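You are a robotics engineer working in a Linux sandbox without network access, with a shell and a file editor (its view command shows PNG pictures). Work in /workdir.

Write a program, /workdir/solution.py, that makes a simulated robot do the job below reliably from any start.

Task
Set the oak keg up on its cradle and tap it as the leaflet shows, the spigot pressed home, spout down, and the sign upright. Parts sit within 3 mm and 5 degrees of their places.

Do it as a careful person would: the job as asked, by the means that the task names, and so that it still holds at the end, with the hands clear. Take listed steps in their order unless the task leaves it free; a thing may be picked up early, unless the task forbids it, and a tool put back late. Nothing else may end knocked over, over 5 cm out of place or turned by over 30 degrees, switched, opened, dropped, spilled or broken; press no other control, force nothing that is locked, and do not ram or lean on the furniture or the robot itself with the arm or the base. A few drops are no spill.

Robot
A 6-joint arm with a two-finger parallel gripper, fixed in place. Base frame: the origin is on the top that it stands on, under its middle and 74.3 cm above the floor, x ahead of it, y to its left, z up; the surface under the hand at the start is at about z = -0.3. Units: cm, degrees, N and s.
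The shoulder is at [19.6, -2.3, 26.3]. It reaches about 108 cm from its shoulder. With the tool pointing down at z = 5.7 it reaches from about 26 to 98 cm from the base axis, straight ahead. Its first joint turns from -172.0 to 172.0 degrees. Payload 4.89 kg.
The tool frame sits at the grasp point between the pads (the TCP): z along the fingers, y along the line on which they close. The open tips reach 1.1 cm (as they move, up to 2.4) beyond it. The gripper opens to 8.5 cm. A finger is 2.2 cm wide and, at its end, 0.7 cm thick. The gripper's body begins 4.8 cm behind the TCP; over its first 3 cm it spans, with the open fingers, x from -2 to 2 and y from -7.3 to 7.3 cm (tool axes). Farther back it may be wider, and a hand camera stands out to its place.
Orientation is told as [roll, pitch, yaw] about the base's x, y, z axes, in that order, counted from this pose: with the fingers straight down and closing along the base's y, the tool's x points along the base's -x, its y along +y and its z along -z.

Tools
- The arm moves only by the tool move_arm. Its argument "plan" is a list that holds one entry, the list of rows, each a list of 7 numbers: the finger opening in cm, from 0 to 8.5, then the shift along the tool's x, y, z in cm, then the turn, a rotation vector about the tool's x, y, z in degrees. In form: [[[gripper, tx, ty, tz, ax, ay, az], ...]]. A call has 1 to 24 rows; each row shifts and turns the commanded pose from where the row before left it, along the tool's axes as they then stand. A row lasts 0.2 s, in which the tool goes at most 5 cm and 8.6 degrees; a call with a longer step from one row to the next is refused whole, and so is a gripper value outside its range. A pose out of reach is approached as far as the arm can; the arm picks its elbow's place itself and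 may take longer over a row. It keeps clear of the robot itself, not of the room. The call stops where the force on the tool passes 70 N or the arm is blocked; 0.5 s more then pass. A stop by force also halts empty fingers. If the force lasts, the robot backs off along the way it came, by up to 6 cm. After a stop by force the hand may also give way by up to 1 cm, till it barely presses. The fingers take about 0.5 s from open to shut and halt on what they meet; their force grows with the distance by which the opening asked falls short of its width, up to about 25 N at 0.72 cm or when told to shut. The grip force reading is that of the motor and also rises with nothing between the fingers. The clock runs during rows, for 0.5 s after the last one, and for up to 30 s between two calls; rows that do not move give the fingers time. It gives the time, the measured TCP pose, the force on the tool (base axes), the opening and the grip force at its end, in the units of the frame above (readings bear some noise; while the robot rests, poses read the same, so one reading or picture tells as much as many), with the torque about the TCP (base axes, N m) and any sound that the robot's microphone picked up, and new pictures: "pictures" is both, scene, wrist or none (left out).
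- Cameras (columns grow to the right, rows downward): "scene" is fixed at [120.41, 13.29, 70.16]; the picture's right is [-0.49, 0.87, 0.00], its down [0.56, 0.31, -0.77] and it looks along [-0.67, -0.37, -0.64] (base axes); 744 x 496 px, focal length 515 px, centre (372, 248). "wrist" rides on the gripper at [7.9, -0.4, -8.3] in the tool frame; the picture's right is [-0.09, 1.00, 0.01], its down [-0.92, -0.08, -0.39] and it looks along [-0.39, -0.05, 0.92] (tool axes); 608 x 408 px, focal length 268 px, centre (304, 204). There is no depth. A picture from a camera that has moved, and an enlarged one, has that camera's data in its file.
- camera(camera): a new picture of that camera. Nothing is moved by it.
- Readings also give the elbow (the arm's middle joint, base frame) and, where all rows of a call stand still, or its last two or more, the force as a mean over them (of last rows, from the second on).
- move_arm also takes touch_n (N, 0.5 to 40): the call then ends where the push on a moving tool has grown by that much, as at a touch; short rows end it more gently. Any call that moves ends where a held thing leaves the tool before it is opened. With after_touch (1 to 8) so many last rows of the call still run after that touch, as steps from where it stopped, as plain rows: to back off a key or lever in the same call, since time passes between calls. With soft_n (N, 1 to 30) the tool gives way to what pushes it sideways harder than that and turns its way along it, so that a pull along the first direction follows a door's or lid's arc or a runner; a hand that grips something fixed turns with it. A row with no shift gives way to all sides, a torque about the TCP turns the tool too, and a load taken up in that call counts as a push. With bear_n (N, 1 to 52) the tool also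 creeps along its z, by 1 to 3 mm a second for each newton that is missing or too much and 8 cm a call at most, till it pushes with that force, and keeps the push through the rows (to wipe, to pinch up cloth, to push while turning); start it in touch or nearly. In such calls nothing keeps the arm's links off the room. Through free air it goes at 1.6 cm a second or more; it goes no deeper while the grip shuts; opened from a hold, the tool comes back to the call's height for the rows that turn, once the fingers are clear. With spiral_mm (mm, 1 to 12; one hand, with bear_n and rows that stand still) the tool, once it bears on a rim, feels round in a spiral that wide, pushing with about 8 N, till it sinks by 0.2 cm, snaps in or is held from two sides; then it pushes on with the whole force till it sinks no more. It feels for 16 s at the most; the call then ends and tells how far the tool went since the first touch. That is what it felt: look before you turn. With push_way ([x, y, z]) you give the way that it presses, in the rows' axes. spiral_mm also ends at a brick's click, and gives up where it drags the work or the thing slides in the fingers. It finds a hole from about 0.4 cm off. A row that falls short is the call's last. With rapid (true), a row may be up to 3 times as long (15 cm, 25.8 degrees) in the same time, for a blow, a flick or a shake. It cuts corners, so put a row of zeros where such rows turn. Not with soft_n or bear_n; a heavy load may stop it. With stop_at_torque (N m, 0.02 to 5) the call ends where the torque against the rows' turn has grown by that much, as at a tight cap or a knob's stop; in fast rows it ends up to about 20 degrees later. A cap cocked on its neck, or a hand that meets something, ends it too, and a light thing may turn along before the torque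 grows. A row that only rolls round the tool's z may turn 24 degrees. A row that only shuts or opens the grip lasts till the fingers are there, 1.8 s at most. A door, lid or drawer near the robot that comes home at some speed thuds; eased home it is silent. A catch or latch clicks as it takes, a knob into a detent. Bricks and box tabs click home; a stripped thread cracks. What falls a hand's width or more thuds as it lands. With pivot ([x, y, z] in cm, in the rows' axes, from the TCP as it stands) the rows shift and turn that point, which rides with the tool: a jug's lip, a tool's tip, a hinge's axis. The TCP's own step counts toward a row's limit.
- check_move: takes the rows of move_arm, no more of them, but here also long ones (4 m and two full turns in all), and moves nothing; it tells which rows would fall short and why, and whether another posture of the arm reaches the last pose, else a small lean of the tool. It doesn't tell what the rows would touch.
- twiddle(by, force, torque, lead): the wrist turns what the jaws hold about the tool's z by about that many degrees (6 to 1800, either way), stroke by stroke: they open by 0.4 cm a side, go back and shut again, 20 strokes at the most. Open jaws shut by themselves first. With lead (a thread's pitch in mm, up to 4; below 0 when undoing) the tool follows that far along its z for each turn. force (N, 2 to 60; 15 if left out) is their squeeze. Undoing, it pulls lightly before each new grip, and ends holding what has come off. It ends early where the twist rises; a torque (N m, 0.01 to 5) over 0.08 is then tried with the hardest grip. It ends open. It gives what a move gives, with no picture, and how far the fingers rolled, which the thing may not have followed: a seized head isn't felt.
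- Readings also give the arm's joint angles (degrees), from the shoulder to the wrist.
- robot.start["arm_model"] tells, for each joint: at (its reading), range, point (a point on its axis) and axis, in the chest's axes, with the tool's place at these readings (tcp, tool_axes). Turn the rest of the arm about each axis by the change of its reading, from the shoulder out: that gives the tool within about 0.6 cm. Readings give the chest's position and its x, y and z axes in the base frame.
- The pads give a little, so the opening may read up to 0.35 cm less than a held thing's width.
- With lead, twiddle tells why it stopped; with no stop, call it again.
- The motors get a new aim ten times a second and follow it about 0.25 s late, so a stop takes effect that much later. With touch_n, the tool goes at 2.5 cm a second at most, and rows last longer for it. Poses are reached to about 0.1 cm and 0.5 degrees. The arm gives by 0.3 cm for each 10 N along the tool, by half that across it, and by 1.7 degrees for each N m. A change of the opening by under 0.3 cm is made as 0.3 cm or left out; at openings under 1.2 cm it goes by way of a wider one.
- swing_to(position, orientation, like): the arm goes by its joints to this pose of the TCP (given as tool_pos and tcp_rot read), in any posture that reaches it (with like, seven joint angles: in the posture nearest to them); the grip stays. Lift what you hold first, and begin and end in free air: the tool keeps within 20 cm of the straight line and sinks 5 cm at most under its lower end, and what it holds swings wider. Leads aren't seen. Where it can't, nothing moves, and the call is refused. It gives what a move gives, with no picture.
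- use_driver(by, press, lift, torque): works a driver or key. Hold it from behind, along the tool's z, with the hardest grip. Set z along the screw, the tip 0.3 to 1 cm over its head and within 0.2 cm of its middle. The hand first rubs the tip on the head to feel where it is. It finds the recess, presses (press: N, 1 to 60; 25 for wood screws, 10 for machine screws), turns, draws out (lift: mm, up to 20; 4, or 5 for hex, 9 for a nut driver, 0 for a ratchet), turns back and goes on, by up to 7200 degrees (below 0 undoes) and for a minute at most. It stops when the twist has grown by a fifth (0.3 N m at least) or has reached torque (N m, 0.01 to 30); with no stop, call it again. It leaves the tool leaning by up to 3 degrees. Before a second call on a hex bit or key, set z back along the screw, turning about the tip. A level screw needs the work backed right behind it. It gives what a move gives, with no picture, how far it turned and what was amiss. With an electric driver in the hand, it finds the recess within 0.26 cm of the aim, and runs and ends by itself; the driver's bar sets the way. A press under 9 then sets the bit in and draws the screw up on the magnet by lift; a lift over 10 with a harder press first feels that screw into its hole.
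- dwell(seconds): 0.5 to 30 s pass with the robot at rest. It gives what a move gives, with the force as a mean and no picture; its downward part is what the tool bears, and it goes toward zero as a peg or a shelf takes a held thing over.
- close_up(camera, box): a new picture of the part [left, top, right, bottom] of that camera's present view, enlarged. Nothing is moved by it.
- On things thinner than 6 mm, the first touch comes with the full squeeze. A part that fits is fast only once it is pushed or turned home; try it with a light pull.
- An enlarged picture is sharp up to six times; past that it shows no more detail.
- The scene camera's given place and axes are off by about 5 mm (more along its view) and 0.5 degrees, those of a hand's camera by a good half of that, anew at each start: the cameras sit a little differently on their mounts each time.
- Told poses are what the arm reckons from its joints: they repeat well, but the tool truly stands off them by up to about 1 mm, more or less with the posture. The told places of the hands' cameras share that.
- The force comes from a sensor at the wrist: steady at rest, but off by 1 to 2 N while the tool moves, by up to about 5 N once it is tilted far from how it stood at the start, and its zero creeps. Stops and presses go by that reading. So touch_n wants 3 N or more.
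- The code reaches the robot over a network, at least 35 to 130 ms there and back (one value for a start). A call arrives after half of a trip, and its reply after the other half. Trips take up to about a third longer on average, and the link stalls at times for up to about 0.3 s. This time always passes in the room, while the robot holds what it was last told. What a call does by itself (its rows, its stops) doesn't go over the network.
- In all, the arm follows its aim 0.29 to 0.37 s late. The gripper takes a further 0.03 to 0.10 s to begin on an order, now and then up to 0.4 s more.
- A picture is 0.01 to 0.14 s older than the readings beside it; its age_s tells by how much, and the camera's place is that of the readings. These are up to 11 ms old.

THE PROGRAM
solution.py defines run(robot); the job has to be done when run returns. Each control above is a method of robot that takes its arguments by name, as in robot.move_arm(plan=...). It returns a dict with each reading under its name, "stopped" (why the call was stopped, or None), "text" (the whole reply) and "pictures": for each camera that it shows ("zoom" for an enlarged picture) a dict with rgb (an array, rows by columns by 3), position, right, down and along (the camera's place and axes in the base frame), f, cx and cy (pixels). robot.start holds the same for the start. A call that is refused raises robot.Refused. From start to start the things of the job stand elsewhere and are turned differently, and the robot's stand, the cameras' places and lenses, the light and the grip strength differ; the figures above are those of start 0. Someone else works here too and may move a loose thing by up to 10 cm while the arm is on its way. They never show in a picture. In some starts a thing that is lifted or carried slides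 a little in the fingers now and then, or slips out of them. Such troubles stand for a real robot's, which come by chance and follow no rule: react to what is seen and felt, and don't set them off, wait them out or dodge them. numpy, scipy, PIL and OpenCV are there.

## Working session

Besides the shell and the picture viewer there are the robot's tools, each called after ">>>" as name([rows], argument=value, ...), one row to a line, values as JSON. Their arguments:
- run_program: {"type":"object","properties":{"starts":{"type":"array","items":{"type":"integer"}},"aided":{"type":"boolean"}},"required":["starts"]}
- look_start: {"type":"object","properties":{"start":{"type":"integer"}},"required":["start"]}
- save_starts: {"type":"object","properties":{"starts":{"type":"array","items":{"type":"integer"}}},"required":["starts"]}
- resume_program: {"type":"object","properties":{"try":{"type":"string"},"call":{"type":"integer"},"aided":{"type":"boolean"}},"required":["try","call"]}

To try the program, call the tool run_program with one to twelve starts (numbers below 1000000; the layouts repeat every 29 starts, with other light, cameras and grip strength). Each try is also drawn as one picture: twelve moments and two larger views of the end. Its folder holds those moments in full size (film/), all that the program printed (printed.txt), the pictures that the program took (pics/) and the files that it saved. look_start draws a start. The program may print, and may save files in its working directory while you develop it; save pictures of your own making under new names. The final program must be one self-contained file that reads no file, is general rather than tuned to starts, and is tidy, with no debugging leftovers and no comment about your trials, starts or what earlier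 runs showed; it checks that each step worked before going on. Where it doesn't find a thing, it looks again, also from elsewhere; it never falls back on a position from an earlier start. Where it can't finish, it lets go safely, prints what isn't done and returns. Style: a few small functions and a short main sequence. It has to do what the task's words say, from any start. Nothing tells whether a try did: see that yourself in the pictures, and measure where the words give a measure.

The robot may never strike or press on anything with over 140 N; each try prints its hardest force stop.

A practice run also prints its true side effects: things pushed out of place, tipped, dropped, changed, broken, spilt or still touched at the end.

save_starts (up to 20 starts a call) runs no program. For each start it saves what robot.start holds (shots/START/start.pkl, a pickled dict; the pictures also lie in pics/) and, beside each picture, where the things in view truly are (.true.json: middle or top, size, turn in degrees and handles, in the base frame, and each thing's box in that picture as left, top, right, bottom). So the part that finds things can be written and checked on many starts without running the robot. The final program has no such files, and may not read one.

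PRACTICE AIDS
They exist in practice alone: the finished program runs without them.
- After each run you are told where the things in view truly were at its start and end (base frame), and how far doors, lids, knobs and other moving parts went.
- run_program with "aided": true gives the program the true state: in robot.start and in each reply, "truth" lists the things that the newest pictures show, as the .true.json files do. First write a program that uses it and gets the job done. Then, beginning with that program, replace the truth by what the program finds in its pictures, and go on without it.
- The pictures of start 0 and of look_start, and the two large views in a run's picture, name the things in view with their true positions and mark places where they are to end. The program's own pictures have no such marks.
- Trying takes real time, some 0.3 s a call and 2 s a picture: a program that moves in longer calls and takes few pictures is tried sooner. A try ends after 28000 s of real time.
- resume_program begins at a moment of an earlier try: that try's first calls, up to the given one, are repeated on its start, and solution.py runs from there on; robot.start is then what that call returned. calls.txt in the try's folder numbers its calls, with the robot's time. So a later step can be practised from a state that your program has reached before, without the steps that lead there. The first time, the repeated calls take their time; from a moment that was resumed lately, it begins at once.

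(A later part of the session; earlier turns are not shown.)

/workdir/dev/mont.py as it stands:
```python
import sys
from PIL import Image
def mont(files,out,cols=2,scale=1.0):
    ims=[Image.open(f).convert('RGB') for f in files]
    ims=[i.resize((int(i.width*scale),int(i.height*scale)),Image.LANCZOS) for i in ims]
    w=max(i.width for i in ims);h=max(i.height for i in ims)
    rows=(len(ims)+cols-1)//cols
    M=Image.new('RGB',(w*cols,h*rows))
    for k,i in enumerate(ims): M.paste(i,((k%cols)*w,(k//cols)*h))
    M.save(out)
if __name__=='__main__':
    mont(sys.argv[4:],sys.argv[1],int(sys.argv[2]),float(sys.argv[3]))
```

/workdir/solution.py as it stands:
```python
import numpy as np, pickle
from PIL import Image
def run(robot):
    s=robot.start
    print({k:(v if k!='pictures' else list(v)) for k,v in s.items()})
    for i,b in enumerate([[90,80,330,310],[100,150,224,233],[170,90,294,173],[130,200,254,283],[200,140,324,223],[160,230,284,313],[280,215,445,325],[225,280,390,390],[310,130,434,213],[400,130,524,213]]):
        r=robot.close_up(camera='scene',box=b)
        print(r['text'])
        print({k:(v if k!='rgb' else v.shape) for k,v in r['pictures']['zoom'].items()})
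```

View /workdir/tmp/a.png

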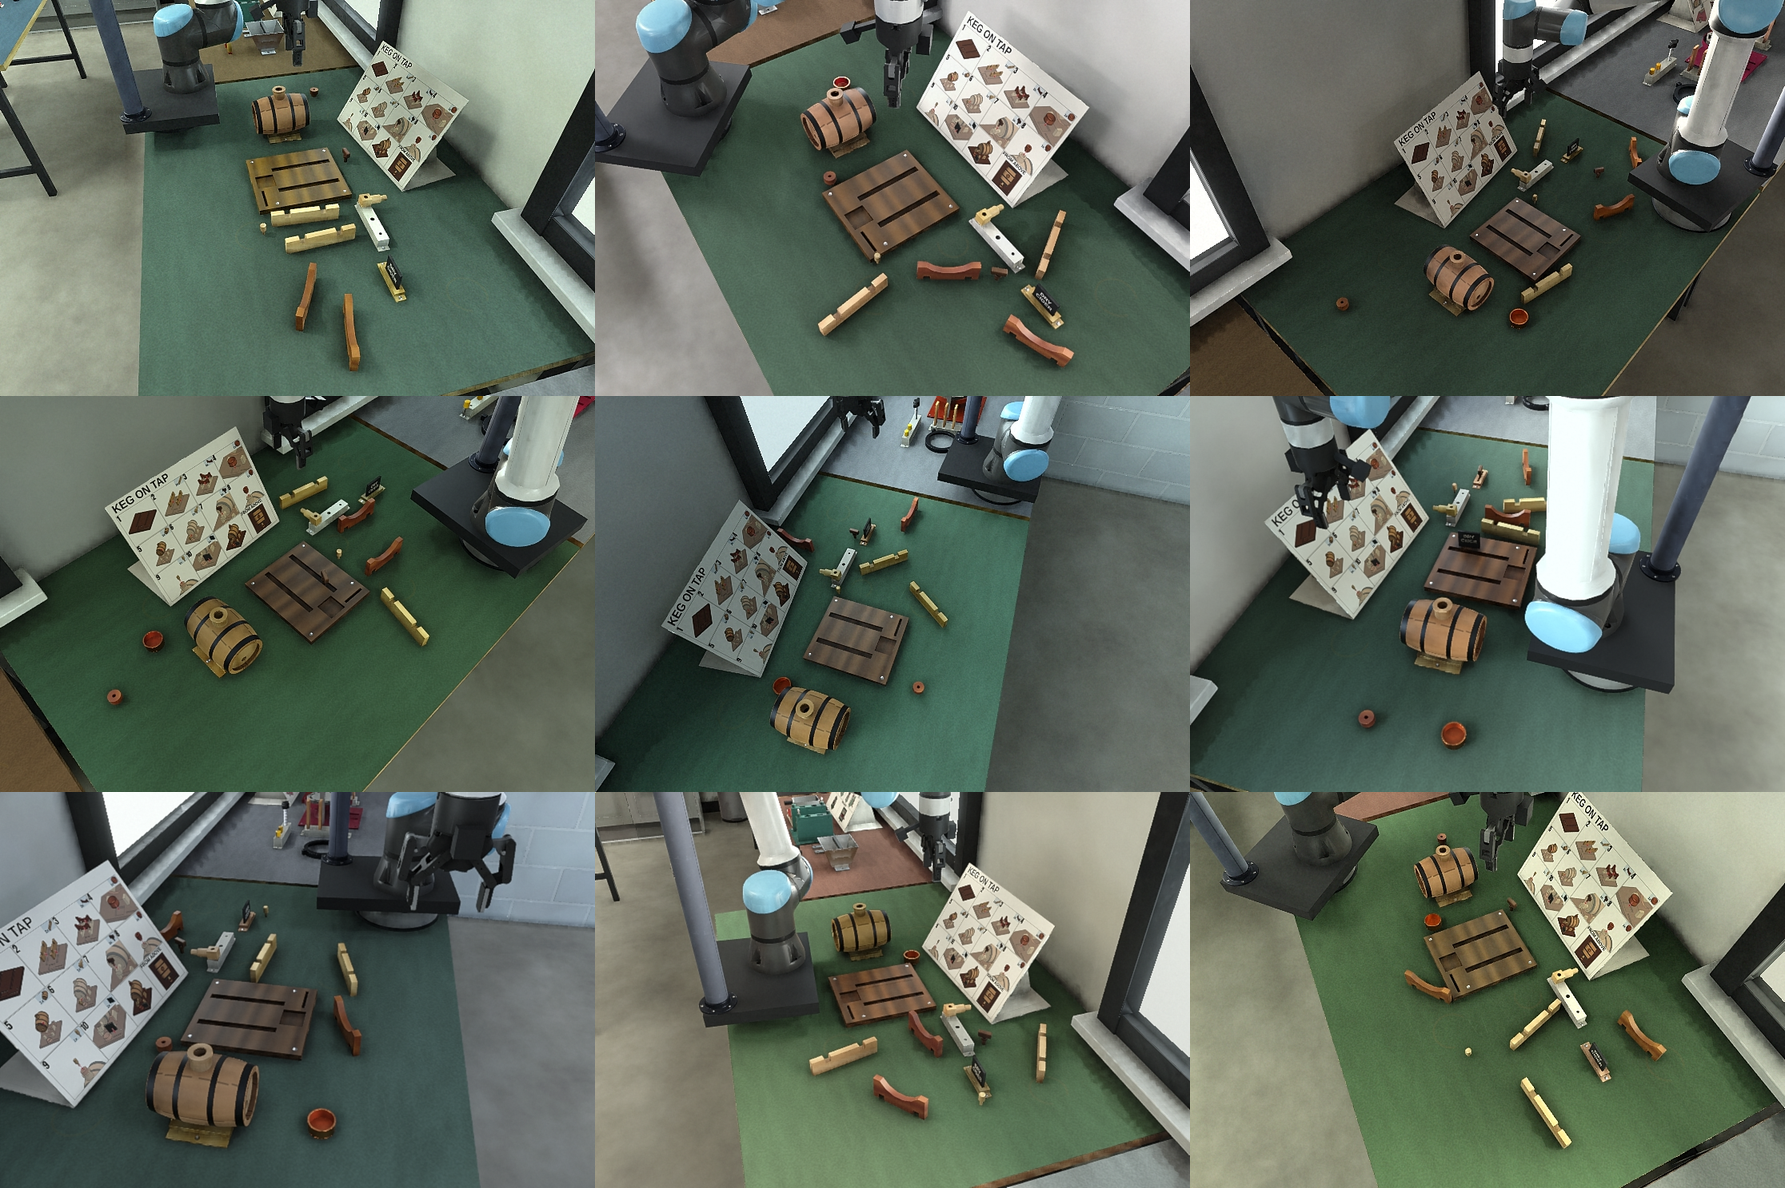

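View /workdir/tmp/b.png

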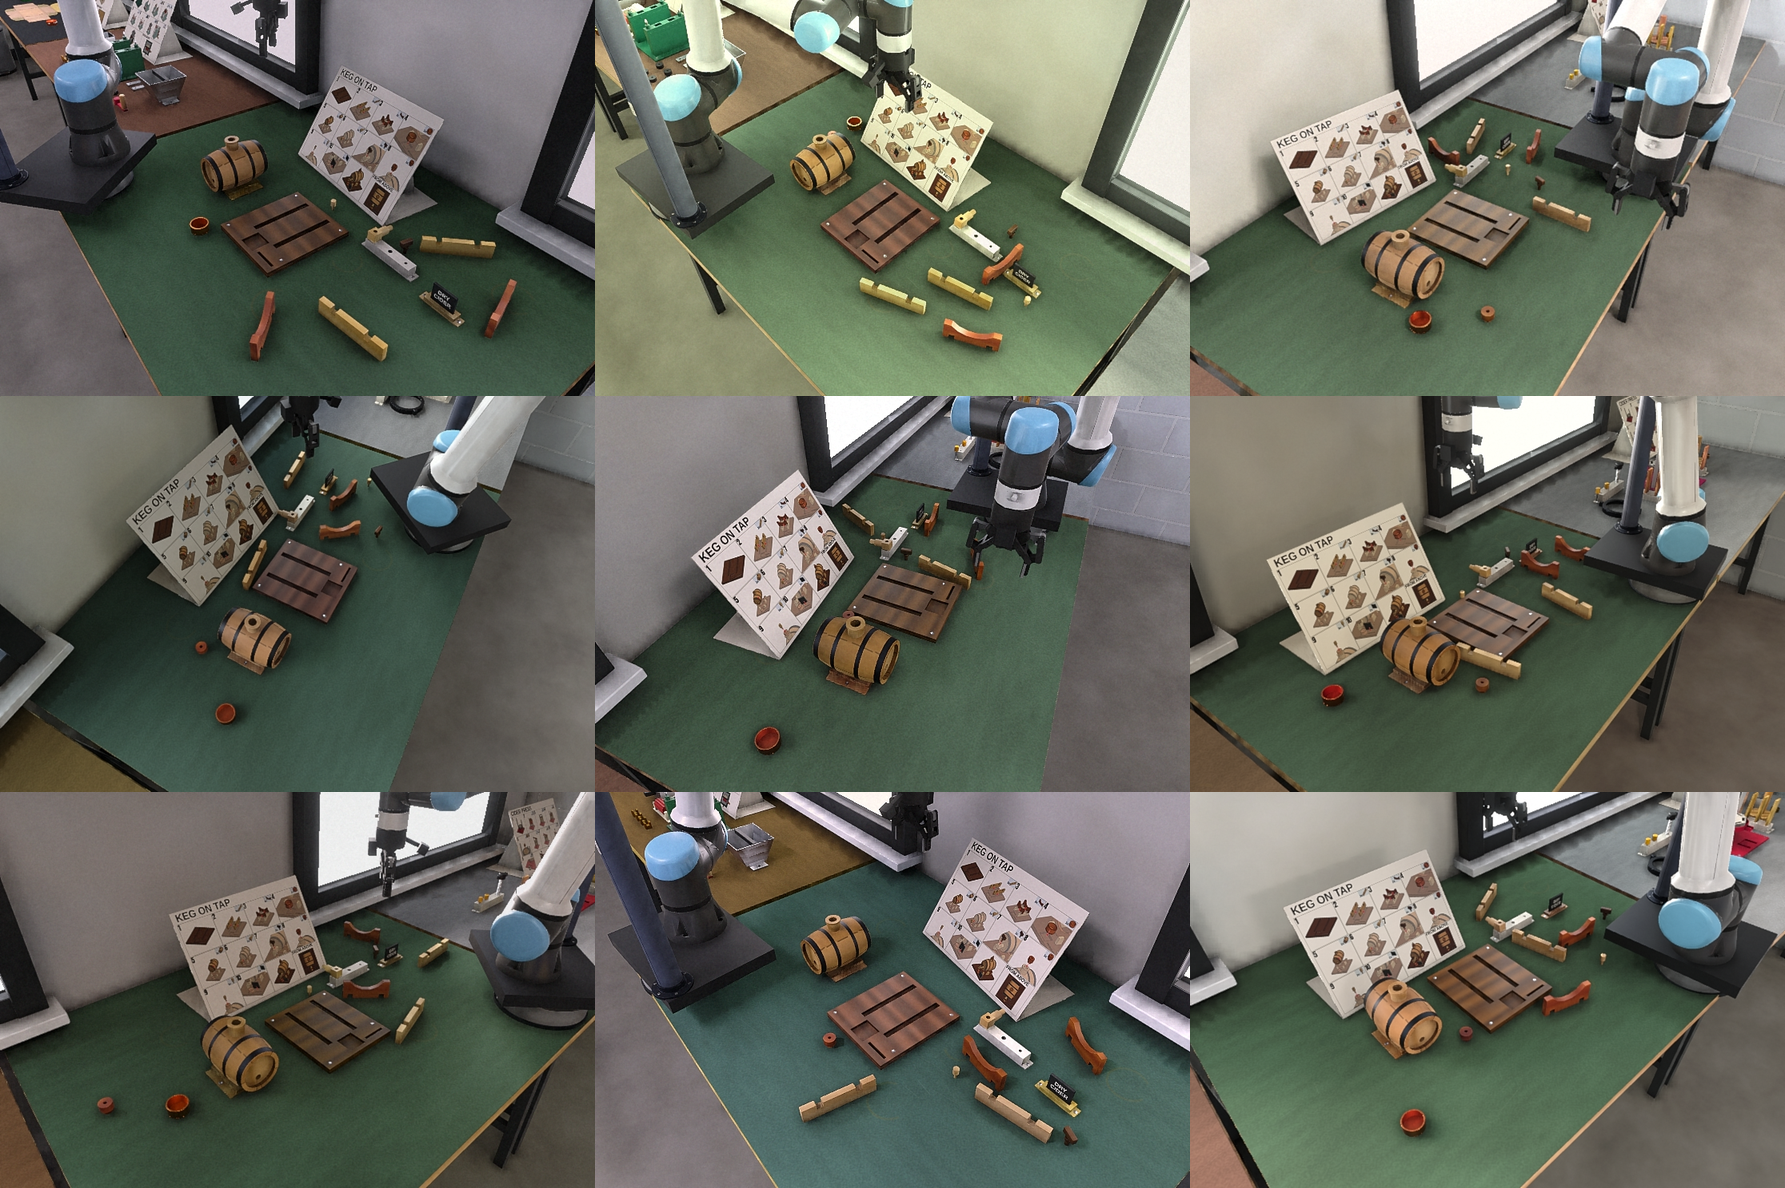

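```bash
cd /workdir; python3 - <<'E'
import json,pickle,numpy as np
from collections import defaultdict
S=defaultdict(list)
for s in range(20):
    T=json.load(open(f'shots/{s}/pics/000_scene.true.json'))['things']
    for t in T: S[t['name']].append(tuple(t['size']))
    d={t['name']:t for t in T}
    sp=d['wooden spigot']; a=np.radians(sp['yaw']); R=np.array([[np.cos(a),np.sin(a)],[-np.sin(a),np.cos(a)]])
    z0=d['copper drip dish']['foot_top_z'][0]
    print(s,'z0',z0,'base',np.round(R@(-np.array(sp['centre'][:2])),0),' '.join(f"{t['name'].split()[-1][:4]}{np.round(R@(np.array(t['centre'][:2])-sp['centre'][:2]),1).tolist()}" for t in T if 'spigot'!=t['name'].split()[-1]), 'kegz',np.round(np.array(d['small oak keg']['foot_top_z'])-z0,1))
    for t in T:
        ex=set(t)-{'name','centre','size','yaw','tilt','foot_top_z','box'}
        if ex: print(t)
for k,v in S.items(): print(k,v)
E
python3 dev/mont.py tmp/a.png 3 1 shots/{1,2,3,4,5,6,7,8,9}/pics/000_wrist.png; python3 -c "
import cv2,scipy,numpy;print(cv2.__version__,scipy.__version__,numpy.__version__)"; pip list 2>/dev/null | head -50; free -g; which gcc g++ cc
```

```text
0 z0 -0.3 base [ 37. -43.] rail[15.0, 7.2] sadd[18.7, -24.0] rail[3.5, -15.9] sadd[30.1, -19.2] keg[-41.7, -14.6] hand[-19.7, -0.7] bung[-9.9, -21.4] peg[-41.8, -32.6] dish[-55.3, -16.8] sign[21.7, -3.9] kegz [ 0.6 14.5]
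1 z0 -0.8 base [-62. -47.] rail[-0.9, -17.5] sadd[22.3, -23.6] rail[7.6, -16.0] sadd[32.0, -17.6] keg[-41.7, -14.1] hand[-21.2, 0.5] bung[-61.4, 2.7] peg[0.9, -28.4] dish[-53.3, -7.1] sign[21.9, -4.4] leaf[-25.1, 16.9] kegz [ 0.5 15.3]
2 z0 -1.0 base [-68. -46.] rail[0.9, -35.9] sadd[5.7, -16.0] rail[12.8, 6.6] sadd[26.9, -11.1] keg[-41.6, -14.3] hand[12.0, -7.7] bung[-30.0, -24.0] peg[-5.2, -26.4] dish[-57.2, -4.8] sign[21.9, -4.1] leaf[-19.3, 16.4] kegz [ 0.6 15.1]
3 z0 -0.3 base [ 26. -44.] rail[-26.5, -30.1] sadd[7.6, -28.5] rail[19.9, 7.9] sadd[32.1, -21.2] keg[-42.0, -13.9] hand[17.9, -16.6] bung[-64.7, 4.6] peg[-4.0, -8.7] dish[-39.0, -31.1] sign[21.5, -4.3] leaf[-10.3, 16.6] kegz [ 0.6 14.5]
4 z0 -0.6 base [ 34. -40.] rail[-6.7, -38.0] sadd[9.9, -8.1] rail[6.7, 9.3] sadd[3.8, -23.0] keg[-41.9, -14.3] hand[-12.5, -17.5] bung[-66.8, -7.7] peg[-3.3, -13.9] dish[-53.1, -1.7] sign[21.7, -4.1] leaf[-25.4, 14.5] kegz [ 0.6 14.7]
5 z0 -0.8 base [ 63. -44.] rail[-0.1, -31.7] sadd[9.7, 17.1] rail[10.7, -14.0] sadd[33.5, -15.7] keg[-41.7, -14.4] hand[19.2, -0.4] bung[-25.4, -36.1] peg[-3.9, -4.3] dish[-36.2, -2.3] sign[21.8, -4.2] kegz [ 0.6 15. ]
6 z0 -0.4 base [-33. -48.] rail[-2.4, -19.4] sadd[3.0, -17.3] rail[10.8, -22.7] sadd[28.7, -17.5] keg[-41.9, -14.2] hand[21.7, -4.3] bung[-62.5, -5.2] peg[12.9, 1.4] dish[-61.2, -22.1] sign[-10.8, -10.3] leaf[-19.6, 15.7] kegz [ 0.5 14.8]
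7 z0 -0.7 base [ 35. -44.] rail[2.9, -13.2] sadd[-18.7, -34.6] rail[1.8, -32.8] sadd[9.8, 13.7] keg[-41.9, -14.1] hand[4.4, 7.6] bung[-29.0, -1.3] peg[25.4, -8.5] dish[-41.7, -32.9] sign[21.6, -4.2] kegz [ 0.5 14.5]
8 z0 -0.2 base [-28. -47.] rail[19.2, 13.5] sadd[5.2, -10.9] rail[6.1, -31.4] sadd[23.1, -23.2] keg[-41.6, -14.4] hand[10.4, 2.7] peg[28.2, -6.3] dish[-30.5, -1.8] sign[21.9, -4.3] leaf[-17.1, 15.1] kegz [ 0.6 15.3]
9 z0 -0.7 base [-65. -46.] rail[8.2, -12.5] sadd[-11.6, -31.7] rail[27.2, -20.5] sadd[21.1, 7.8] keg[-41.8, -14.4] hand[-26.6, -1.3] bung[-60.3, -8.6] peg[8.0, -29.6] dish[-31.0, -23.0] sign[21.7, -4.1] leaf[-17.6, 15.3] kegz [ 0.6 14.5]
10 z0 -0.3 base [-67. -47.] rail[12.6, 11.9] sadd[5.7, -36.1] rail[15.5, -22.7] sadd[29.7, 3.7] keg[-41.6, -14.6] hand[5.6, 2.5] bung[-55.9, -13.7] peg[-16.7, -0.3] dish[-29.6, -31.8] sign[21.8, -4.0] leaf[-23.5, 16.2] kegz [ 0.6 14.6]
11 z0 0.0 base [-65. -46.] rail[2.7, -30.5] sadd[23.0, -25.5] rail[12.7, -17.5] sadd[15.9, -4.6] keg[-41.6, -14.4] hand[11.1, 5.9] bung[-52.8, -1.6] peg[26.4, -8.7] dish[-53.0, 7.6] sign[21.9, -4.3] leaf[-25.7, 11.2] kegz [ 0.6 15.2]
12 z0 -0.4 base [ 32. -45.] rail[-0.2, -34.5] sadd[25.7, -12.6] rail[22.5, 7.2] sadd[7.0, 9.3] keg[-41.7, -14.2] hand[9.1, -23.3] bung[-40.3, -36.2] peg[10.9, -11.6] dish[-49.7, -25.0] sign[21.9, -4.4] kegz [ 0.6 15.3]
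13 z0 -0.7 base [ 22. -43.] rail[21.0, 8.8] sadd[17.4, -11.4] rail[-20.2, -0.6] sadd[3.0, -16.7] keg[-41.8, -14.5] hand[8.3, -27.4] bung[-49.2, -2.6] peg[27.9, -16.1] dish[-60.2, -17.5] sign[21.6, -4.1] leaf[-17.7, 14.7] kegz [ 0.5 14.5]
14 z0 -0.9 base [ 37. -34.] rail[-2.8, -21.5] sadd[6.2, -28.5] rail[11.6, 14.2] sadd[20.8, -8.9] keg[-41.6, -14.6] hand[0.2, -8.5] bung[-29.7, -5.3] peg[5.7, 1.9] dish[-65.3, -7.4] sign[22.0, -4.2] kegz [ 0.6 15.3]
15 z0 -0.2 base [ 33. -46.] rail[-30.3, -25.9] sadd[15.4, -11.8] rail[4.0, -27.9] sadd[29.9, -15.0] keg[-41.6, -14.3] hand[15.5, 0.6] bung[-37.7, -29.8] peg[-11.8, -2.8] dish[-60.4, -4.8] sign[22.0, -4.4] leaf[-35.1, 11.8] kegz [ 0.6 15.5]
16 z0 -0.9 base [ 34. -45.] rail[-0.1, -28.3] sadd[1.4, -12.1] rail[33.4, -11.8] sadd[26.1, 11.7] keg[-41.8, -14.0] hand[19.7, 0.1] bung[-68.3, -4.9] peg[-9.9, -1.7] dish[-57.4, -14.4] sign[21.7, -4.3] leaf[-16.9, 14.0] kegz [ 0.6 14.7]
17 z0 -0.2 base [-66. -47.] rail[18.7, -14.6] sadd[7.1, -10.5] rail[-4.9, -38.9] sadd[17.6, 10.0] keg[-41.8, -14.4] hand[29.2, -10.8] bung[-19.2, -31.7] peg[4.9, -16.3] dish[-51.6, -2.9] sign[21.7, -4.0] leaf[-16.2, 18.0] kegz [ 0.6 14.6]
18 z0 -0.1 base [ 31. -48.] rail[8.0, 12.1] sadd[-7.4, -33.5] rail[3.6, -14.0] sadd[15.2, -18.2] keg[-41.6, -14.3] hand[30.1, -17.4] bung[-32.3, -25.0] peg[12.1, -29.9] dish[-54.1, -35.0] sign[21.9, -4.3] leaf[-30.7, 9.0] kegz [ 0.5 15.1]
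19 z0 -0.1 base [ 33. -44.] rail[2.5, -13.2] sadd[23.3, 11.3] rail[6.5, -19.4] sadd[7.1, 13.1] keg[-41.9, -14.3] hand[21.4, -12.3] bung[-43.4, 0.7] peg[-2.2, -28.5] dish[-52.2, -25.1] sign[21.6, -4.1] kegz [ 0.6 14.6]
cradle rail [(15.8, 1.3, 3.7), (15.8, 1.3, 3.7), (16.8, 1.4, 4.0), (16.8, 1.4, 4.0), (16.5, 1.4, 3.9), (16.5, 1.4, 3.9), (15.9, 1.3, 3.7), (15.9, 1.3, 3.7), (16.0, 1.3, 3.8), (16.0, 1.3, 3.8), (16.4, 1.3, 3.9), (16.4, 1.3, 3.9), (16.2, 1.3, 3.8), (16.2, 1.3, 3.8), (15.8, 1.3, 3.7), (15.8, 1.3, 3.7), (16.8, 1.4, 3.9), (16.8, 1.4, 3.9), (15.8, 1.3, 3.7), (15.8, 1.3, 3.7), (15.9, 1.3, 3.7), (15.9, 1.3, 3.7), (16.7, 1.4, 3.9), (16.7, 1.4, 3.9), (16.8, 1.4, 3.9), (16.8, 1.4, 3.9), (15.9, 1.3, 3.7), (15.9, 1.3, 3.7), (16.7, 1.4, 3.9), (16.7, 1.4, 3.9), (17.0, 1.4, 4.0), (17.0, 1.4, 4.0), (16.1, 1.3, 3.8), (16.1, 1.3, 3.8), (15.9, 1.3, 3.8), (15.9, 1.3, 3.8), (16.5, 1.4, 3.9), (16.5, 1.4, 3.9), (15.9, 1.3, 3.7), (15.9, 1.3, 3.7)]
cradle saddle [(12.2, 1.3, 5.1), (12.2, 1.3, 5.1), (13.1, 1.4, 5.4), (13.1, 1.4, 5.4), (12.8, 1.4, 5.3), (12.8, 1.4, 5.3), (12.3, 1.3, 5.1), (12.3, 1.3, 5.1), (12.5, 1.3, 5.2), (12.5, 1.3, 5.2), (12.7, 1.3, 5.3), (12.7, 1.3, 5.3), (12.6, 1.3, 5.2), (12.6, 1.3, 5.2), (12.3, 1.3, 5.1), (12.3, 1.3, 5.1), (13.0, 1.4, 5.4), (13.0, 1.4, 5.4), (12.3, 1.3, 5.1), (12.3, 1.3, 5.1), (12.4, 1.3, 5.1), (12.4, 1.3, 5.1), (12.9, 1.4, 5.4), (12.9, 1.4, 5.4), (13.0, 1.4, 5.4), (13.0, 1.4, 5.4), (12.4, 1.3, 5.1), (12.4, 1.3, 5.1), (13.0, 1.4, 5.4), (13.0, 1.4, 5.4), (13.2, 1.4, 5.5), (13.2, 1.4, 5.5), (12.5, 1.3, 5.2), (12.5, 1.3, 5.2), (12.4, 1.3, 5.1), (12.4, 1.3, 5.1), (12.8, 1.4, 5.3), (12.8, 1.4, 5.3), (12.4, 1.3, 5.1), (12.4, 1.3, 5.1)]
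small oak keg [(11.0, 13.5, 15.3), (11.7, 14.4, 16.3), (11.5, 14.1, 16.0), (11.1, 13.6, 15.4), (11.2, 13.7, 15.6), (11.4, 14.0, 15.9), (11.3, 13.9, 15.7), (11.1, 13.5, 15.4), (11.7, 14.3, 16.3), (11.0, 13.5, 15.3), (11.1, 13.6, 15.5), (11.6, 14.2, 16.2), (11.7, 14.3, 16.3), (11.1, 13.6, 15.5), (11.7, 14.3, 16.2), (11.8, 14.5, 16.5), (11.2, 13.7, 15.6), (11.1, 13.6, 15.5), (11.5, 14.1, 16.0), (11.1, 13.6, 15.5)]
spigot handle [(3.2, 1.5, 3.8), (3.4, 1.6, 4.1), (3.3, 1.6, 4.0), (3.2, 1.5, 3.8), (3.2, 1.5, 3.9), (3.3, 1.5, 3.9), (3.2, 1.5, 3.9), (3.2, 1.5, 3.8), (3.4, 1.6, 4.0), (3.2, 1.5, 3.8), (3.2, 1.5, 3.8), (3.3, 1.6, 4.0), (3.4, 1.6, 4.0), (3.2, 1.5, 3.8), (3.3, 1.6, 4.0), (3.4, 1.6, 4.1), (3.2, 1.5, 3.9), (3.2, 1.5, 3.8), (3.3, 1.6, 4.0), (3.2, 1.5, 3.8)]
wooden bung [(2.8, 2.8, 2.4), (3.0, 3.0, 2.6), (2.9, 2.9, 2.5), (2.8, 2.8, 2.4), (2.8, 2.8, 2.5), (2.9, 2.9, 2.5), (2.9, 2.9, 2.5), (2.8, 2.8, 2.4), (2.8, 2.8, 2.4), (2.8, 2.8, 2.4), (2.9, 2.9, 2.5), (3.0, 3.0, 2.6), (2.8, 2.8, 2.4), (3.0, 3.0, 2.6), (3.0, 3.0, 2.6), (2.8, 2.8, 2.5), (2.8, 2.8, 2.4), (2.9, 2.9, 2.5), (2.8, 2.8, 2.4)]
vent peg [(1.3, 1.3, 3.2), (1.4, 1.4, 3.4), (1.4, 1.4, 3.3), (1.3, 1.3, 3.2), (1.3, 1.3, 3.2), (1.3, 1.3, 3.3), (1.3, 1.3, 3.2), (1.3, 1.3, 3.2), (1.4, 1.4, 3.4), (1.3, 1.3, 3.2), (1.3, 1.3, 3.2), (1.4, 1.4, 3.3), (1.4, 1.4, 3.4), (1.3, 1.3, 3.2), (1.4, 1.4, 3.3), (1.4, 1.4, 3.4), (1.3, 1.3, 3.2), (1.3, 1.3, 3.2), (1.4, 1.4, 3.3), (1.3, 1.3, 3.2)]
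copper drip dish [(4.4, 4.4, 2.2), (4.8, 4.8, 2.4), (4.6, 4.6, 2.3), (4.5, 4.5, 2.2), (4.5, 4.5, 2.3), (4.6, 4.6, 2.3), (4.6, 4.6, 2.3), (4.5, 4.5, 2.2), (4.7, 4.7, 2.4), (4.5, 4.5, 2.2), (4.5, 4.5, 2.2), (4.7, 4.7, 2.4), (4.7, 4.7, 2.4), (4.5, 4.5, 2.2), (4.7, 4.7, 2.4), (4.8, 4.8, 2.4), (4.5, 4.5, 2.3), (4.5, 4.5, 2.3), (4.7, 4.7, 2.3), (4.5, 4.5, 2.2)]
chalk sign [(5.6, 0.6, 5.1), (5.9, 0.6, 5.4), (5.8, 0.6, 5.3), (5.6, 0.6, 5.1), (5.7, 0.6, 5.2), (5.8, 0.6, 5.3), (5.7, 0.6, 5.2), (5.6, 0.6, 5.1), (5.9, 0.6, 5.4), (5.6, 0.6, 5.1), (5.6, 0.6, 5.2), (5.9, 0.6, 5.4), (5.9, 0.6, 5.4), (5.6, 0.6, 5.2), (5.9, 0.6, 5.4), (6.0, 0.6, 5.5), (5.7, 0.6, 5.2), (5.6, 0.6, 5.2), (5.8, 0.6, 5.3), (5.6, 0.6, 5.2)]
wooden spigot [(2.2, 3.7, 6.6), (2.4, 4.0, 7.0), (2.3, 3.9, 6.9), (2.2, 3.7, 6.6), (2.3, 3.8, 6.7), (2.3, 3.9, 6.8), (2.3, 3.8, 6.8), (2.2, 3.7, 6.6), (2.4, 3.9, 7.0), (2.2, 3.7, 6.6), (2.2, 3.7, 6.7), (2.4, 3.9, 7.0), (2.4, 3.9, 7.0), (2.2, 3.7, 6.6), (2.4, 3.9, 7.0), (2.4, 4.0, 7.1), (2.3, 3.8, 6.7), (2.3, 3.8, 6.7), (2.3, 3.9, 6.9), (2.2, 3.7, 6.7)]
keg leaflet [(39.1, 17.9, 24.7), (39.3, 18.0, 24.8), (40.8, 18.7, 25.8), (39.0, 17.9, 24.6), (39.3, 18.0, 24.9), (40.9, 18.8, 25.9), (40.4, 18.5, 25.5), (40.5, 18.6, 25.6), (39.2, 18.0, 24.8), (41.9, 19.2, 26.5), (41.8, 19.2, 26.4), (40.8, 18.7, 25.8), (40.6, 18.6, 25.6), (39.5, 18.1, 25.0)]
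4.12.0 1.16.1 2.3.5
               total        used        free      shared  buff/cache   available
Mem:               3           0           3           0           0           3
Swap:              0           0           0which: no gcc in (/usr/local/sbin:/usr/local/bin:/usr/sbin:/usr/bin:/sbin:/bin)
which: no g++ in (/usr/local/sbin:/usr/local/bin:/usr/sbin:/usr/bin:/sbin:/bin)
which: no cc in (/usr/local/sbin:/usr/local/bin:/usr/sbin:/usr/bin:/sbin:/bin)
```

View /workdir/tmp/a.png

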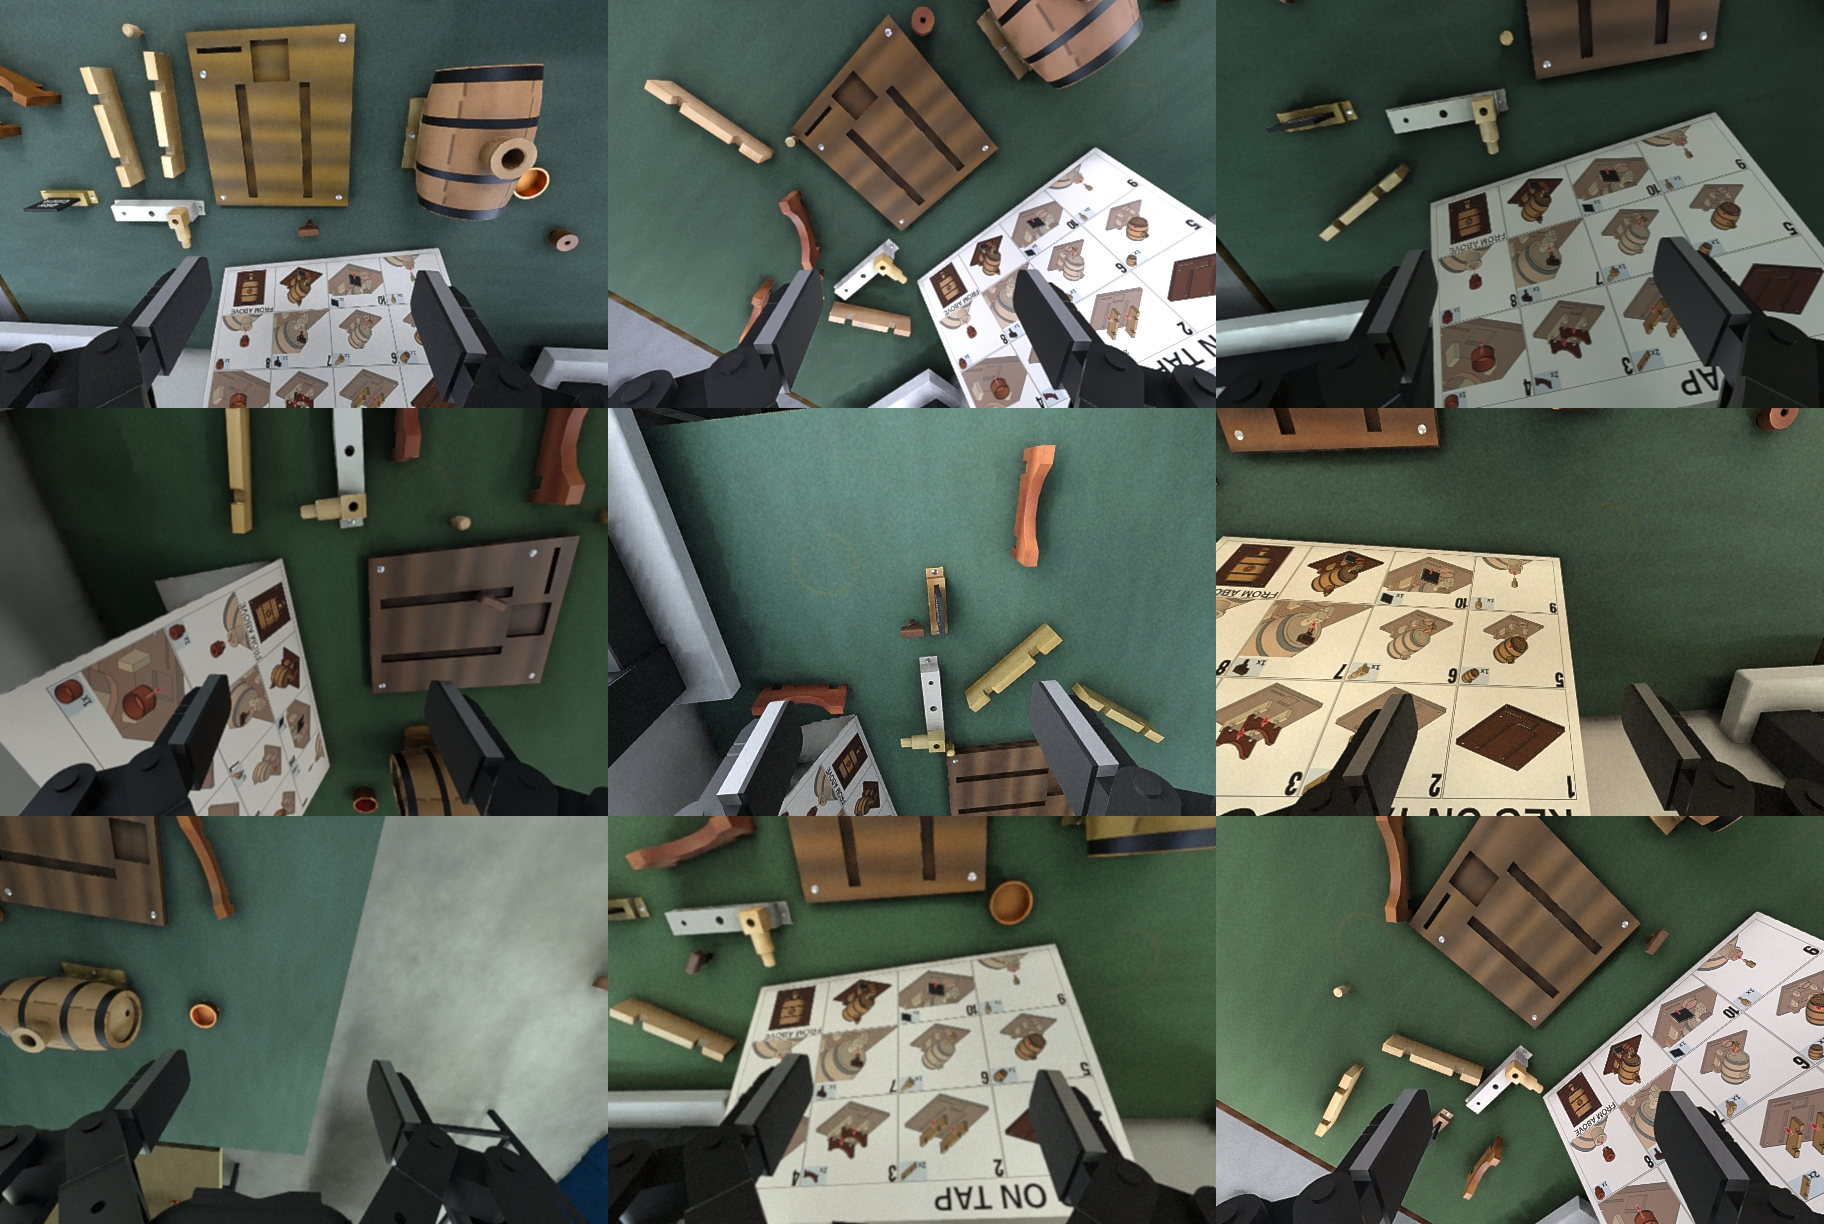

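```bash
cd /workdir; python3 - <<'E'
import json,pickle,numpy as np
np.set_printoptions(precision=2,suppress=True,linewidth=200)
from scipy.spatial.transform import Rotation as Ro
for s in range(20):
    st=pickle.load(open(f'shots/{s}/start.pkl','rb'))
    am=st['arm_model']; c=np.array(st['chest position']); A=np.array(st['chest axes'])
    j1=c+np.array(am['point'][0])@A
    T=json.load(open(f'shots/{s}/pics/000_scene.true.json'))['things']
    w=st['pictures']['wrist']
    R=Ro.from_euler('xyz',st['tcp_rot'],degrees=True).as_matrix()@np.diag([-1,1,-1])
    print(s,j1,am['at'],'cam',R.T@(w['position']-st['tool_pos']),R.T@w['right'],R.T@w['along'],w['rgb'].shape,w['cx'],w['cy'])
    print('     ',' '.join(f"{t['name'].split()[-1][:4]}:{np.hypot(*(np.array(t['centre'][:2])-j1[:2])):.0f}" for t in T))
print(st.keys(), am['range'])
E
```

```text
0 [ 6.   -0.01 26.29] [-99.74, -7.54, 0.0, 120.26, 112.82, 89.99, -99.72] cam [ 7.86 -0.51 -8.4 ] [-0.09  1.    0.01] [-0.39 -0.05  0.92] (408, 608, 3) 304.0 204.0
      rail:53 sadd:23 rail:38 sadd:24 keg:78 hand:66 bung:46 peg:73 dish:90 sign:40 spig:53
1 [ 6.    0.02 26.3 ] [-68.34, -4.1, 0.0, 111.43, 107.36, 90.04, -68.43] cam [ 7.43  0.13 -8.12] [0.01 1.   0.08] [-0.42 -0.07  0.9 ] (408, 608, 3) 304.0 204.0
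      rail:65 sadd:85 rail:73 sadd:96 keg:33 hand:58 bung:44 peg:64 dish:35 sign:91 spig:74 leaf:68
2 [ 6.    0.02 26.29] [-28.84, 6.83, 0.0, 98.88, 105.72, 90.03, -28.84] cam [ 8.12 -0.4  -8.64] [ 0.01  1.   -0.01] [-0.38  0.02  0.92] (408, 608, 3) 304.0 204.0
      rail:65 sadd:74 rail:90 sadd:96 keg:35 hand:83 bung:38 peg:61 dish:37 sign:93 spig:76 leaf:73
3 [ 6.02  0.01 26.29] [30.91, 0.3, 0.0, 109.62, 109.88, 89.98, 30.92] cam [ 7.72 -0.71 -8.53] [-0.05  1.   -0.02] [-0.48 -0.    0.88] (408, 608, 3) 304.0 204.0
      rail:54 sadd:22 rail:47 sadd:18 keg:73 hand:23 bung:101 peg:43 dish:66 sign:34 spig:47 leaf:66
4 [ 6.    0.   26.31] [-58.48, 9.1, 0.0, 108.3, 117.47, 90.03, -58.51] cam [ 7.83 -0.43 -8.24] [-0.    1.    0.06] [-0.41 -0.05  0.91] (408, 608, 3) 304.0 204.0
      rail:34 sadd:36 rail:53 sadd:29 keg:74 hand:46 bung:100 peg:40 dish:89 sign:36 spig:48 leaf:76
5 [ 6.    0.   26.28] [-72.63, 0.95, 0.0, 107.21, 108.16, 90.01, -72.61] cam [ 8.01  0.03 -8.18] [-0.07  1.   -0.03] [-0.4   0.    0.91] (408, 608, 3) 304.0 204.0
      rail:58 sadd:76 rail:54 sadd:36 keg:102 hand:57 bung:82 peg:72 dish:101 sign:52 spig:71
6 [ 5.98  0.   26.31] [-12.16, 5.57, 0.0, 110.61, 116.2, 90.01, -12.16] cam [ 8.07 -0.36 -8.5 ] [-0.01  1.   -0.04] [-0.38  0.03  0.93] (408, 608, 3) 304.0 204.0
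      rail:37 sadd:43 rail:47 sadd:66 keg:29 hand:66 bung:47 peg:63 dish:35 sign:38 spig:53 leaf:59
7 [ 5.99  0.   26.29] [-15.1, 8.76, 0.0, 96.96, 105.73, 89.98, -15.12] cam [ 7.62  0.27 -8.42] [0.06 1.   0.01] [-0.46  0.02  0.89] (408, 608, 3) 304.0 204.0
      rail:40 sadd:49 rail:30 sadd:61 keg:77 hand:57 bung:72 peg:36 dish:72 sign:40 spig:53
8 [ 6.   -0.02 26.3 ] [-21.51, -11.16, 0.0, 117.12, 106.04, 90.04, -21.42] cam [ 7.88 -0.19 -8.71] [0.03 1.   0.07] [-0.48 -0.05  0.88] (408, 608, 3) 304.0 204.0
      rail:72 sadd:45 rail:35 sadd:54 keg:30 hand:58 peg:66 dish:40 sign:62 spig:50 leaf:57
9 [ 6.   -0.01 26.3 ] [-22.59, 7.57, 0.0, 97.85, 105.31, 89.98, -22.7] cam [ 7.57 -0.06 -8.38] [-0.04  1.    0.06] [-0.39 -0.07  0.92] (408, 608, 3) 304.0 204.0
      rail:75 sadd:50 rail:91 sadd:96 keg:34 hand:53 bung:34 peg:70 dish:35 sign:91 spig:74 leaf:72
10 [ 6.02 -0.01 26.31] [21.02, -0.59, 0.0, 109.95, 109.36, 89.95, 20.91] cam [ 8.34  0.31 -8.64] [-0.06  1.   -0.06] [-0.43  0.02  0.9 ] (408, 608, 3) 304.0 204.0
      rail:93 sadd:68 rail:80 sadd:103 keg:35 hand:82 bung:30 peg:62 dish:35 sign:93 spig:76 leaf:71
11 [ 5.99  0.01 26.3 ] [-70.56, 7.92, 0.0, 96.01, 103.91, 90.0, -70.56] cam [ 8.29 -0.05 -8.47] [0.11 0.99 0.  ] [-0.44  0.04  0.89] (408, 608, 3) 304.0 204.0
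      rail:68 sadd:89 rail:81 sadd:88 keg:35 hand:89 bung:40 peg:97 dish:49 sign:94 spig:76 leaf:65
12 [ 5.99 -0.   26.29] [1.52, 8.44, 0.0, 104.08, 112.49, 90.06, 1.59] cam [ 7.95 -0.1  -8.47] [0.01 1.   0.02] [-0.41 -0.02  0.91] (408, 608, 3) 304.0 204.0
      rail:29 sadd:32 rail:52 sadd:58 keg:75 hand:28 bung:67 peg:37 dish:79 sign:41 spig:52
13 [ 6.01  0.03 26.31] [-49.24, -13.0, 0.0, 126.02, 113.02, 90.15, -49.26] cam [ 7.96 -0.02 -8.22] [0.03 1.   0.05] [-0.4  -0.04  0.91] (408, 608, 3) 304.0 204.0
      rail:48 sadd:28 rail:54 sadd:27 keg:65 hand:15 bung:76 peg:25 dish:81 sign:35 spig:43 leaf:65
14 [ 6.02  0.   26.29] [-12.46, 11.44, 0.0, 110.2, 121.6, 89.94, -12.43] cam [ 8.16 -0.41 -8.22] [-0.11  0.99  0.02] [-0.46 -0.07  0.89] (408, 608, 3) 304.0 204.0
      rail:36 sadd:26 rail:53 sadd:28 keg:75 hand:40 bung:68 peg:44 dish:100 sign:32 spig:47
15 [ 6.01 -0.02 26.28] [-69.93, 13.04, 0.0, 92.12, 105.22, 90.01, -69.9] cam [ 7.83 -0.17 -8.37] [-0.1   0.99  0.01] [-0.38 -0.05  0.92] (408, 608, 3) 304.0 204.0
      rail:61 sadd:37 rail:30 sadd:32 keg:76 hand:49 bung:67 peg:59 dish:97 sign:43 spig:54 leaf:86
16 [ 6.01 -0.01 26.29] [-35.98, -13.44, 0.0, 127.84, 114.48, 90.03, -35.97] cam [ 8.49 -0.56 -8.62] [0.02 1.   0.04] [-0.43 -0.03  0.9 ] (408, 608, 3) 304.0 204.0
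      rail:32 sadd:40 rail:29 sadd:53 keg:76 hand:42 bung:104 peg:56 dish:91 sign:37 spig:51 leaf:72
17 [ 6.02  0.   26.3 ] [-47.28, 11.42, 0.0, 101.65, 113.07, 90.0, -47.28] cam [ 8.15 -0.21 -8.71] [-0.01  1.   -0.07] [-0.44  0.06  0.9 ] (408, 608, 3) 304.0 204.0
      rail:89 sadd:79 rail:61 sadd:98 keg:36 hand:100 bung:48 peg:75 dish:40 sign:95 spig:78 leaf:77
18 [ 5.98  0.   26.29] [-91.82, 12.67, 0.0, 102.36, 115.03, 90.0, -91.76] cam [ 8.02 -0.69 -8.56] [-0.08  1.    0.02] [-0.45 -0.05  0.89] (408, 608, 3) 304.0 204.0
      rail:63 sadd:36 rail:40 sadd:32 keg:75 hand:31 bung:62 peg:22 dish:80 sign:44 spig:54 leaf:80
19 [ 6.    0.01 26.29] [-36.27, -8.67, 0.0, 126.89, 118.19, 90.03, -36.26] cam [ 7.38  0.31 -8.08] [-0.05  1.   -0.06] [-0.43  0.03  0.9 ] (408, 608, 3) 304.0 204.0
      rail:40 sadd:56 rail:33 sadd:61 keg:76 hand:33 bung:84 peg:34 dish:82 sign:41 spig:53
dict_keys(['stopped', 'text', 'time_s', 'tool_pos', 'tcp_rot', 'wrist_force', 'torque', 'width', 'finger_force', 'joint angles', 'elbow', 'chest position', 'chest axes', 'pictures', 'arm_model']) [[-170.0, 170.0], [-95.0, 112.0], [0.0, 0.0], [2.0, 164.0], [-66.0, 273.0], [-170.0, 170.0], [-175.0, 175.0]]
```

```bash
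cd /workdir; cat > dev/base0.py <<'E'
import numpy as np, pickle, time, os, sys
from scipy.spatial.transform import Rotation as Rot
np.set_printoptions(precision=3,suppress=True,linewidth=200)
DOWN=np.diag([-1.,1,-1])
def pose(R=np.eye(3),p=(0,0,0)):
    T=np.eye(4);T[:3,:3]=R;T[:3,3]=p;return T
def rv(v): return Rot.from_rotvec(v,degrees=True).as_matrix()
def tool(r): return pose(Rot.from_euler('xyz',r['tcp_rot'],degrees=True).as_matrix()@DOWN,r['tool_pos'])
def campose(p): return pose(np.array([p['right'],p['down'],p['along']]).T,p['position'])
class Arm:
    def __init__(s,robot):
        s.robot=robot;s.r=robot.start;s.g=8.5;s.log=[]
        s.X=np.linalg.inv(tool(s.r))@campose(s.r['pictures']['wrist'])
    def go(s,T,g=None,step=4.5,**kw):
        if g is not None:s.g=g
        A=tool(s.r);D=np.linalg.inv(A)@T
        w=Rot.from_matrix(D[:3,:3]).as_rotvec(degrees=True)
        n=int(max(1,np.ceil(np.linalg.norm(D[:3,3])/step),np.ceil(np.linalg.norm(w)/8)))
        rows=[[s.g,*(rv(w*i/n).T@D[:3,3]/n),*(w/n)] for i in range(n)]
        for i in range(0,n,24):
            t=time.time()
            s.r=s.robot.move_arm(plan=[[list(map(float,r)) for r in rows[i:i+24]]],**kw)
        E=np.linalg.inv(T)@tool(s.r)
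        print('go',n,'real %.2f'%(time.time()-t),s.r['time_s'],s.r['stopped'],'err',E[:3,3],Rot.from_matrix(E[:3,:3]).as_rotvec(degrees=True),s.r['wrist_force'],s.r['joint angles'])
        return s.r
    def view(s,target,dist,az,el):
        "camera at azimuth az / elevation el from the target"
        a,e=np.radians([az,el])
        d=np.array([np.cos(a)*np.cos(e),np.sin(a)*np.cos(e),np.sin(e)])
        R=rv([0,0,az+180])@rv([0,-(90-el-15),0])@DOWN
        s.go(pose(R,np.array(target)+dist*d-R@s.X[:3,3]))
    def snap(s,tag,target=None,rad=None,cam='wrist'):
        t=time.time()
        p=s.robot.camera(camera=cam)['pictures'][cam]
        s.log.append(dict(p,tag=tag,T=tool(s.r),cam=cam))
        if target is not None:
            for tg,rd in zip(np.atleast_2d(target),np.atleast_1d(rad)):
                q=np.linalg.inv(campose(p))@np.r_[tg,1]
                u=q[:2]/q[2]*p['f']+[p['cx'],p['cy']];h=max(rd/q[2]*p['f'],34);w=h*608/408
                u=np.clip(u,[w,h],[608-w,408-h])
                z=s.robot.close_up(camera=cam,box=[int(u[0]-w),int(u[1]-h),int(u[0]+w),int(u[1]+h)])['pictures']['zoom']
                s.log.append(dict(z,tag=tag+'_z',T=tool(s.r),cam=cam))
        print('snap %.2f'%(time.time()-t))
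    def save(s): pickle.dump(s.log,open('log.pkl','wb'))
E
cat dev/base0.py > solution.py; cat >> solution.py <<'E'
def run(robot):
    print(os.getcwd(),os.cpu_count())
    a=Arm(robot)
    B=[35.5,-39,0.7]
    for az,el in [(180,85),(180,55),(120,60),(90,85),(240,60),(270,85)]:
        a.view(B,36,az,el); a.snap('board',B,16)
    print(a.r['text'])
    for az,el in [(270,45),(225,50),(180,88)]:
        a.view([34.7,-67.5,1.1],27,az,el); a.snap('rail',[[34.7,-67.5,1.1],[22,-61.5,0.8]],[9.5 if el>80 else 7,2.5])
    a.save()
E
```

```text
(no output)
```

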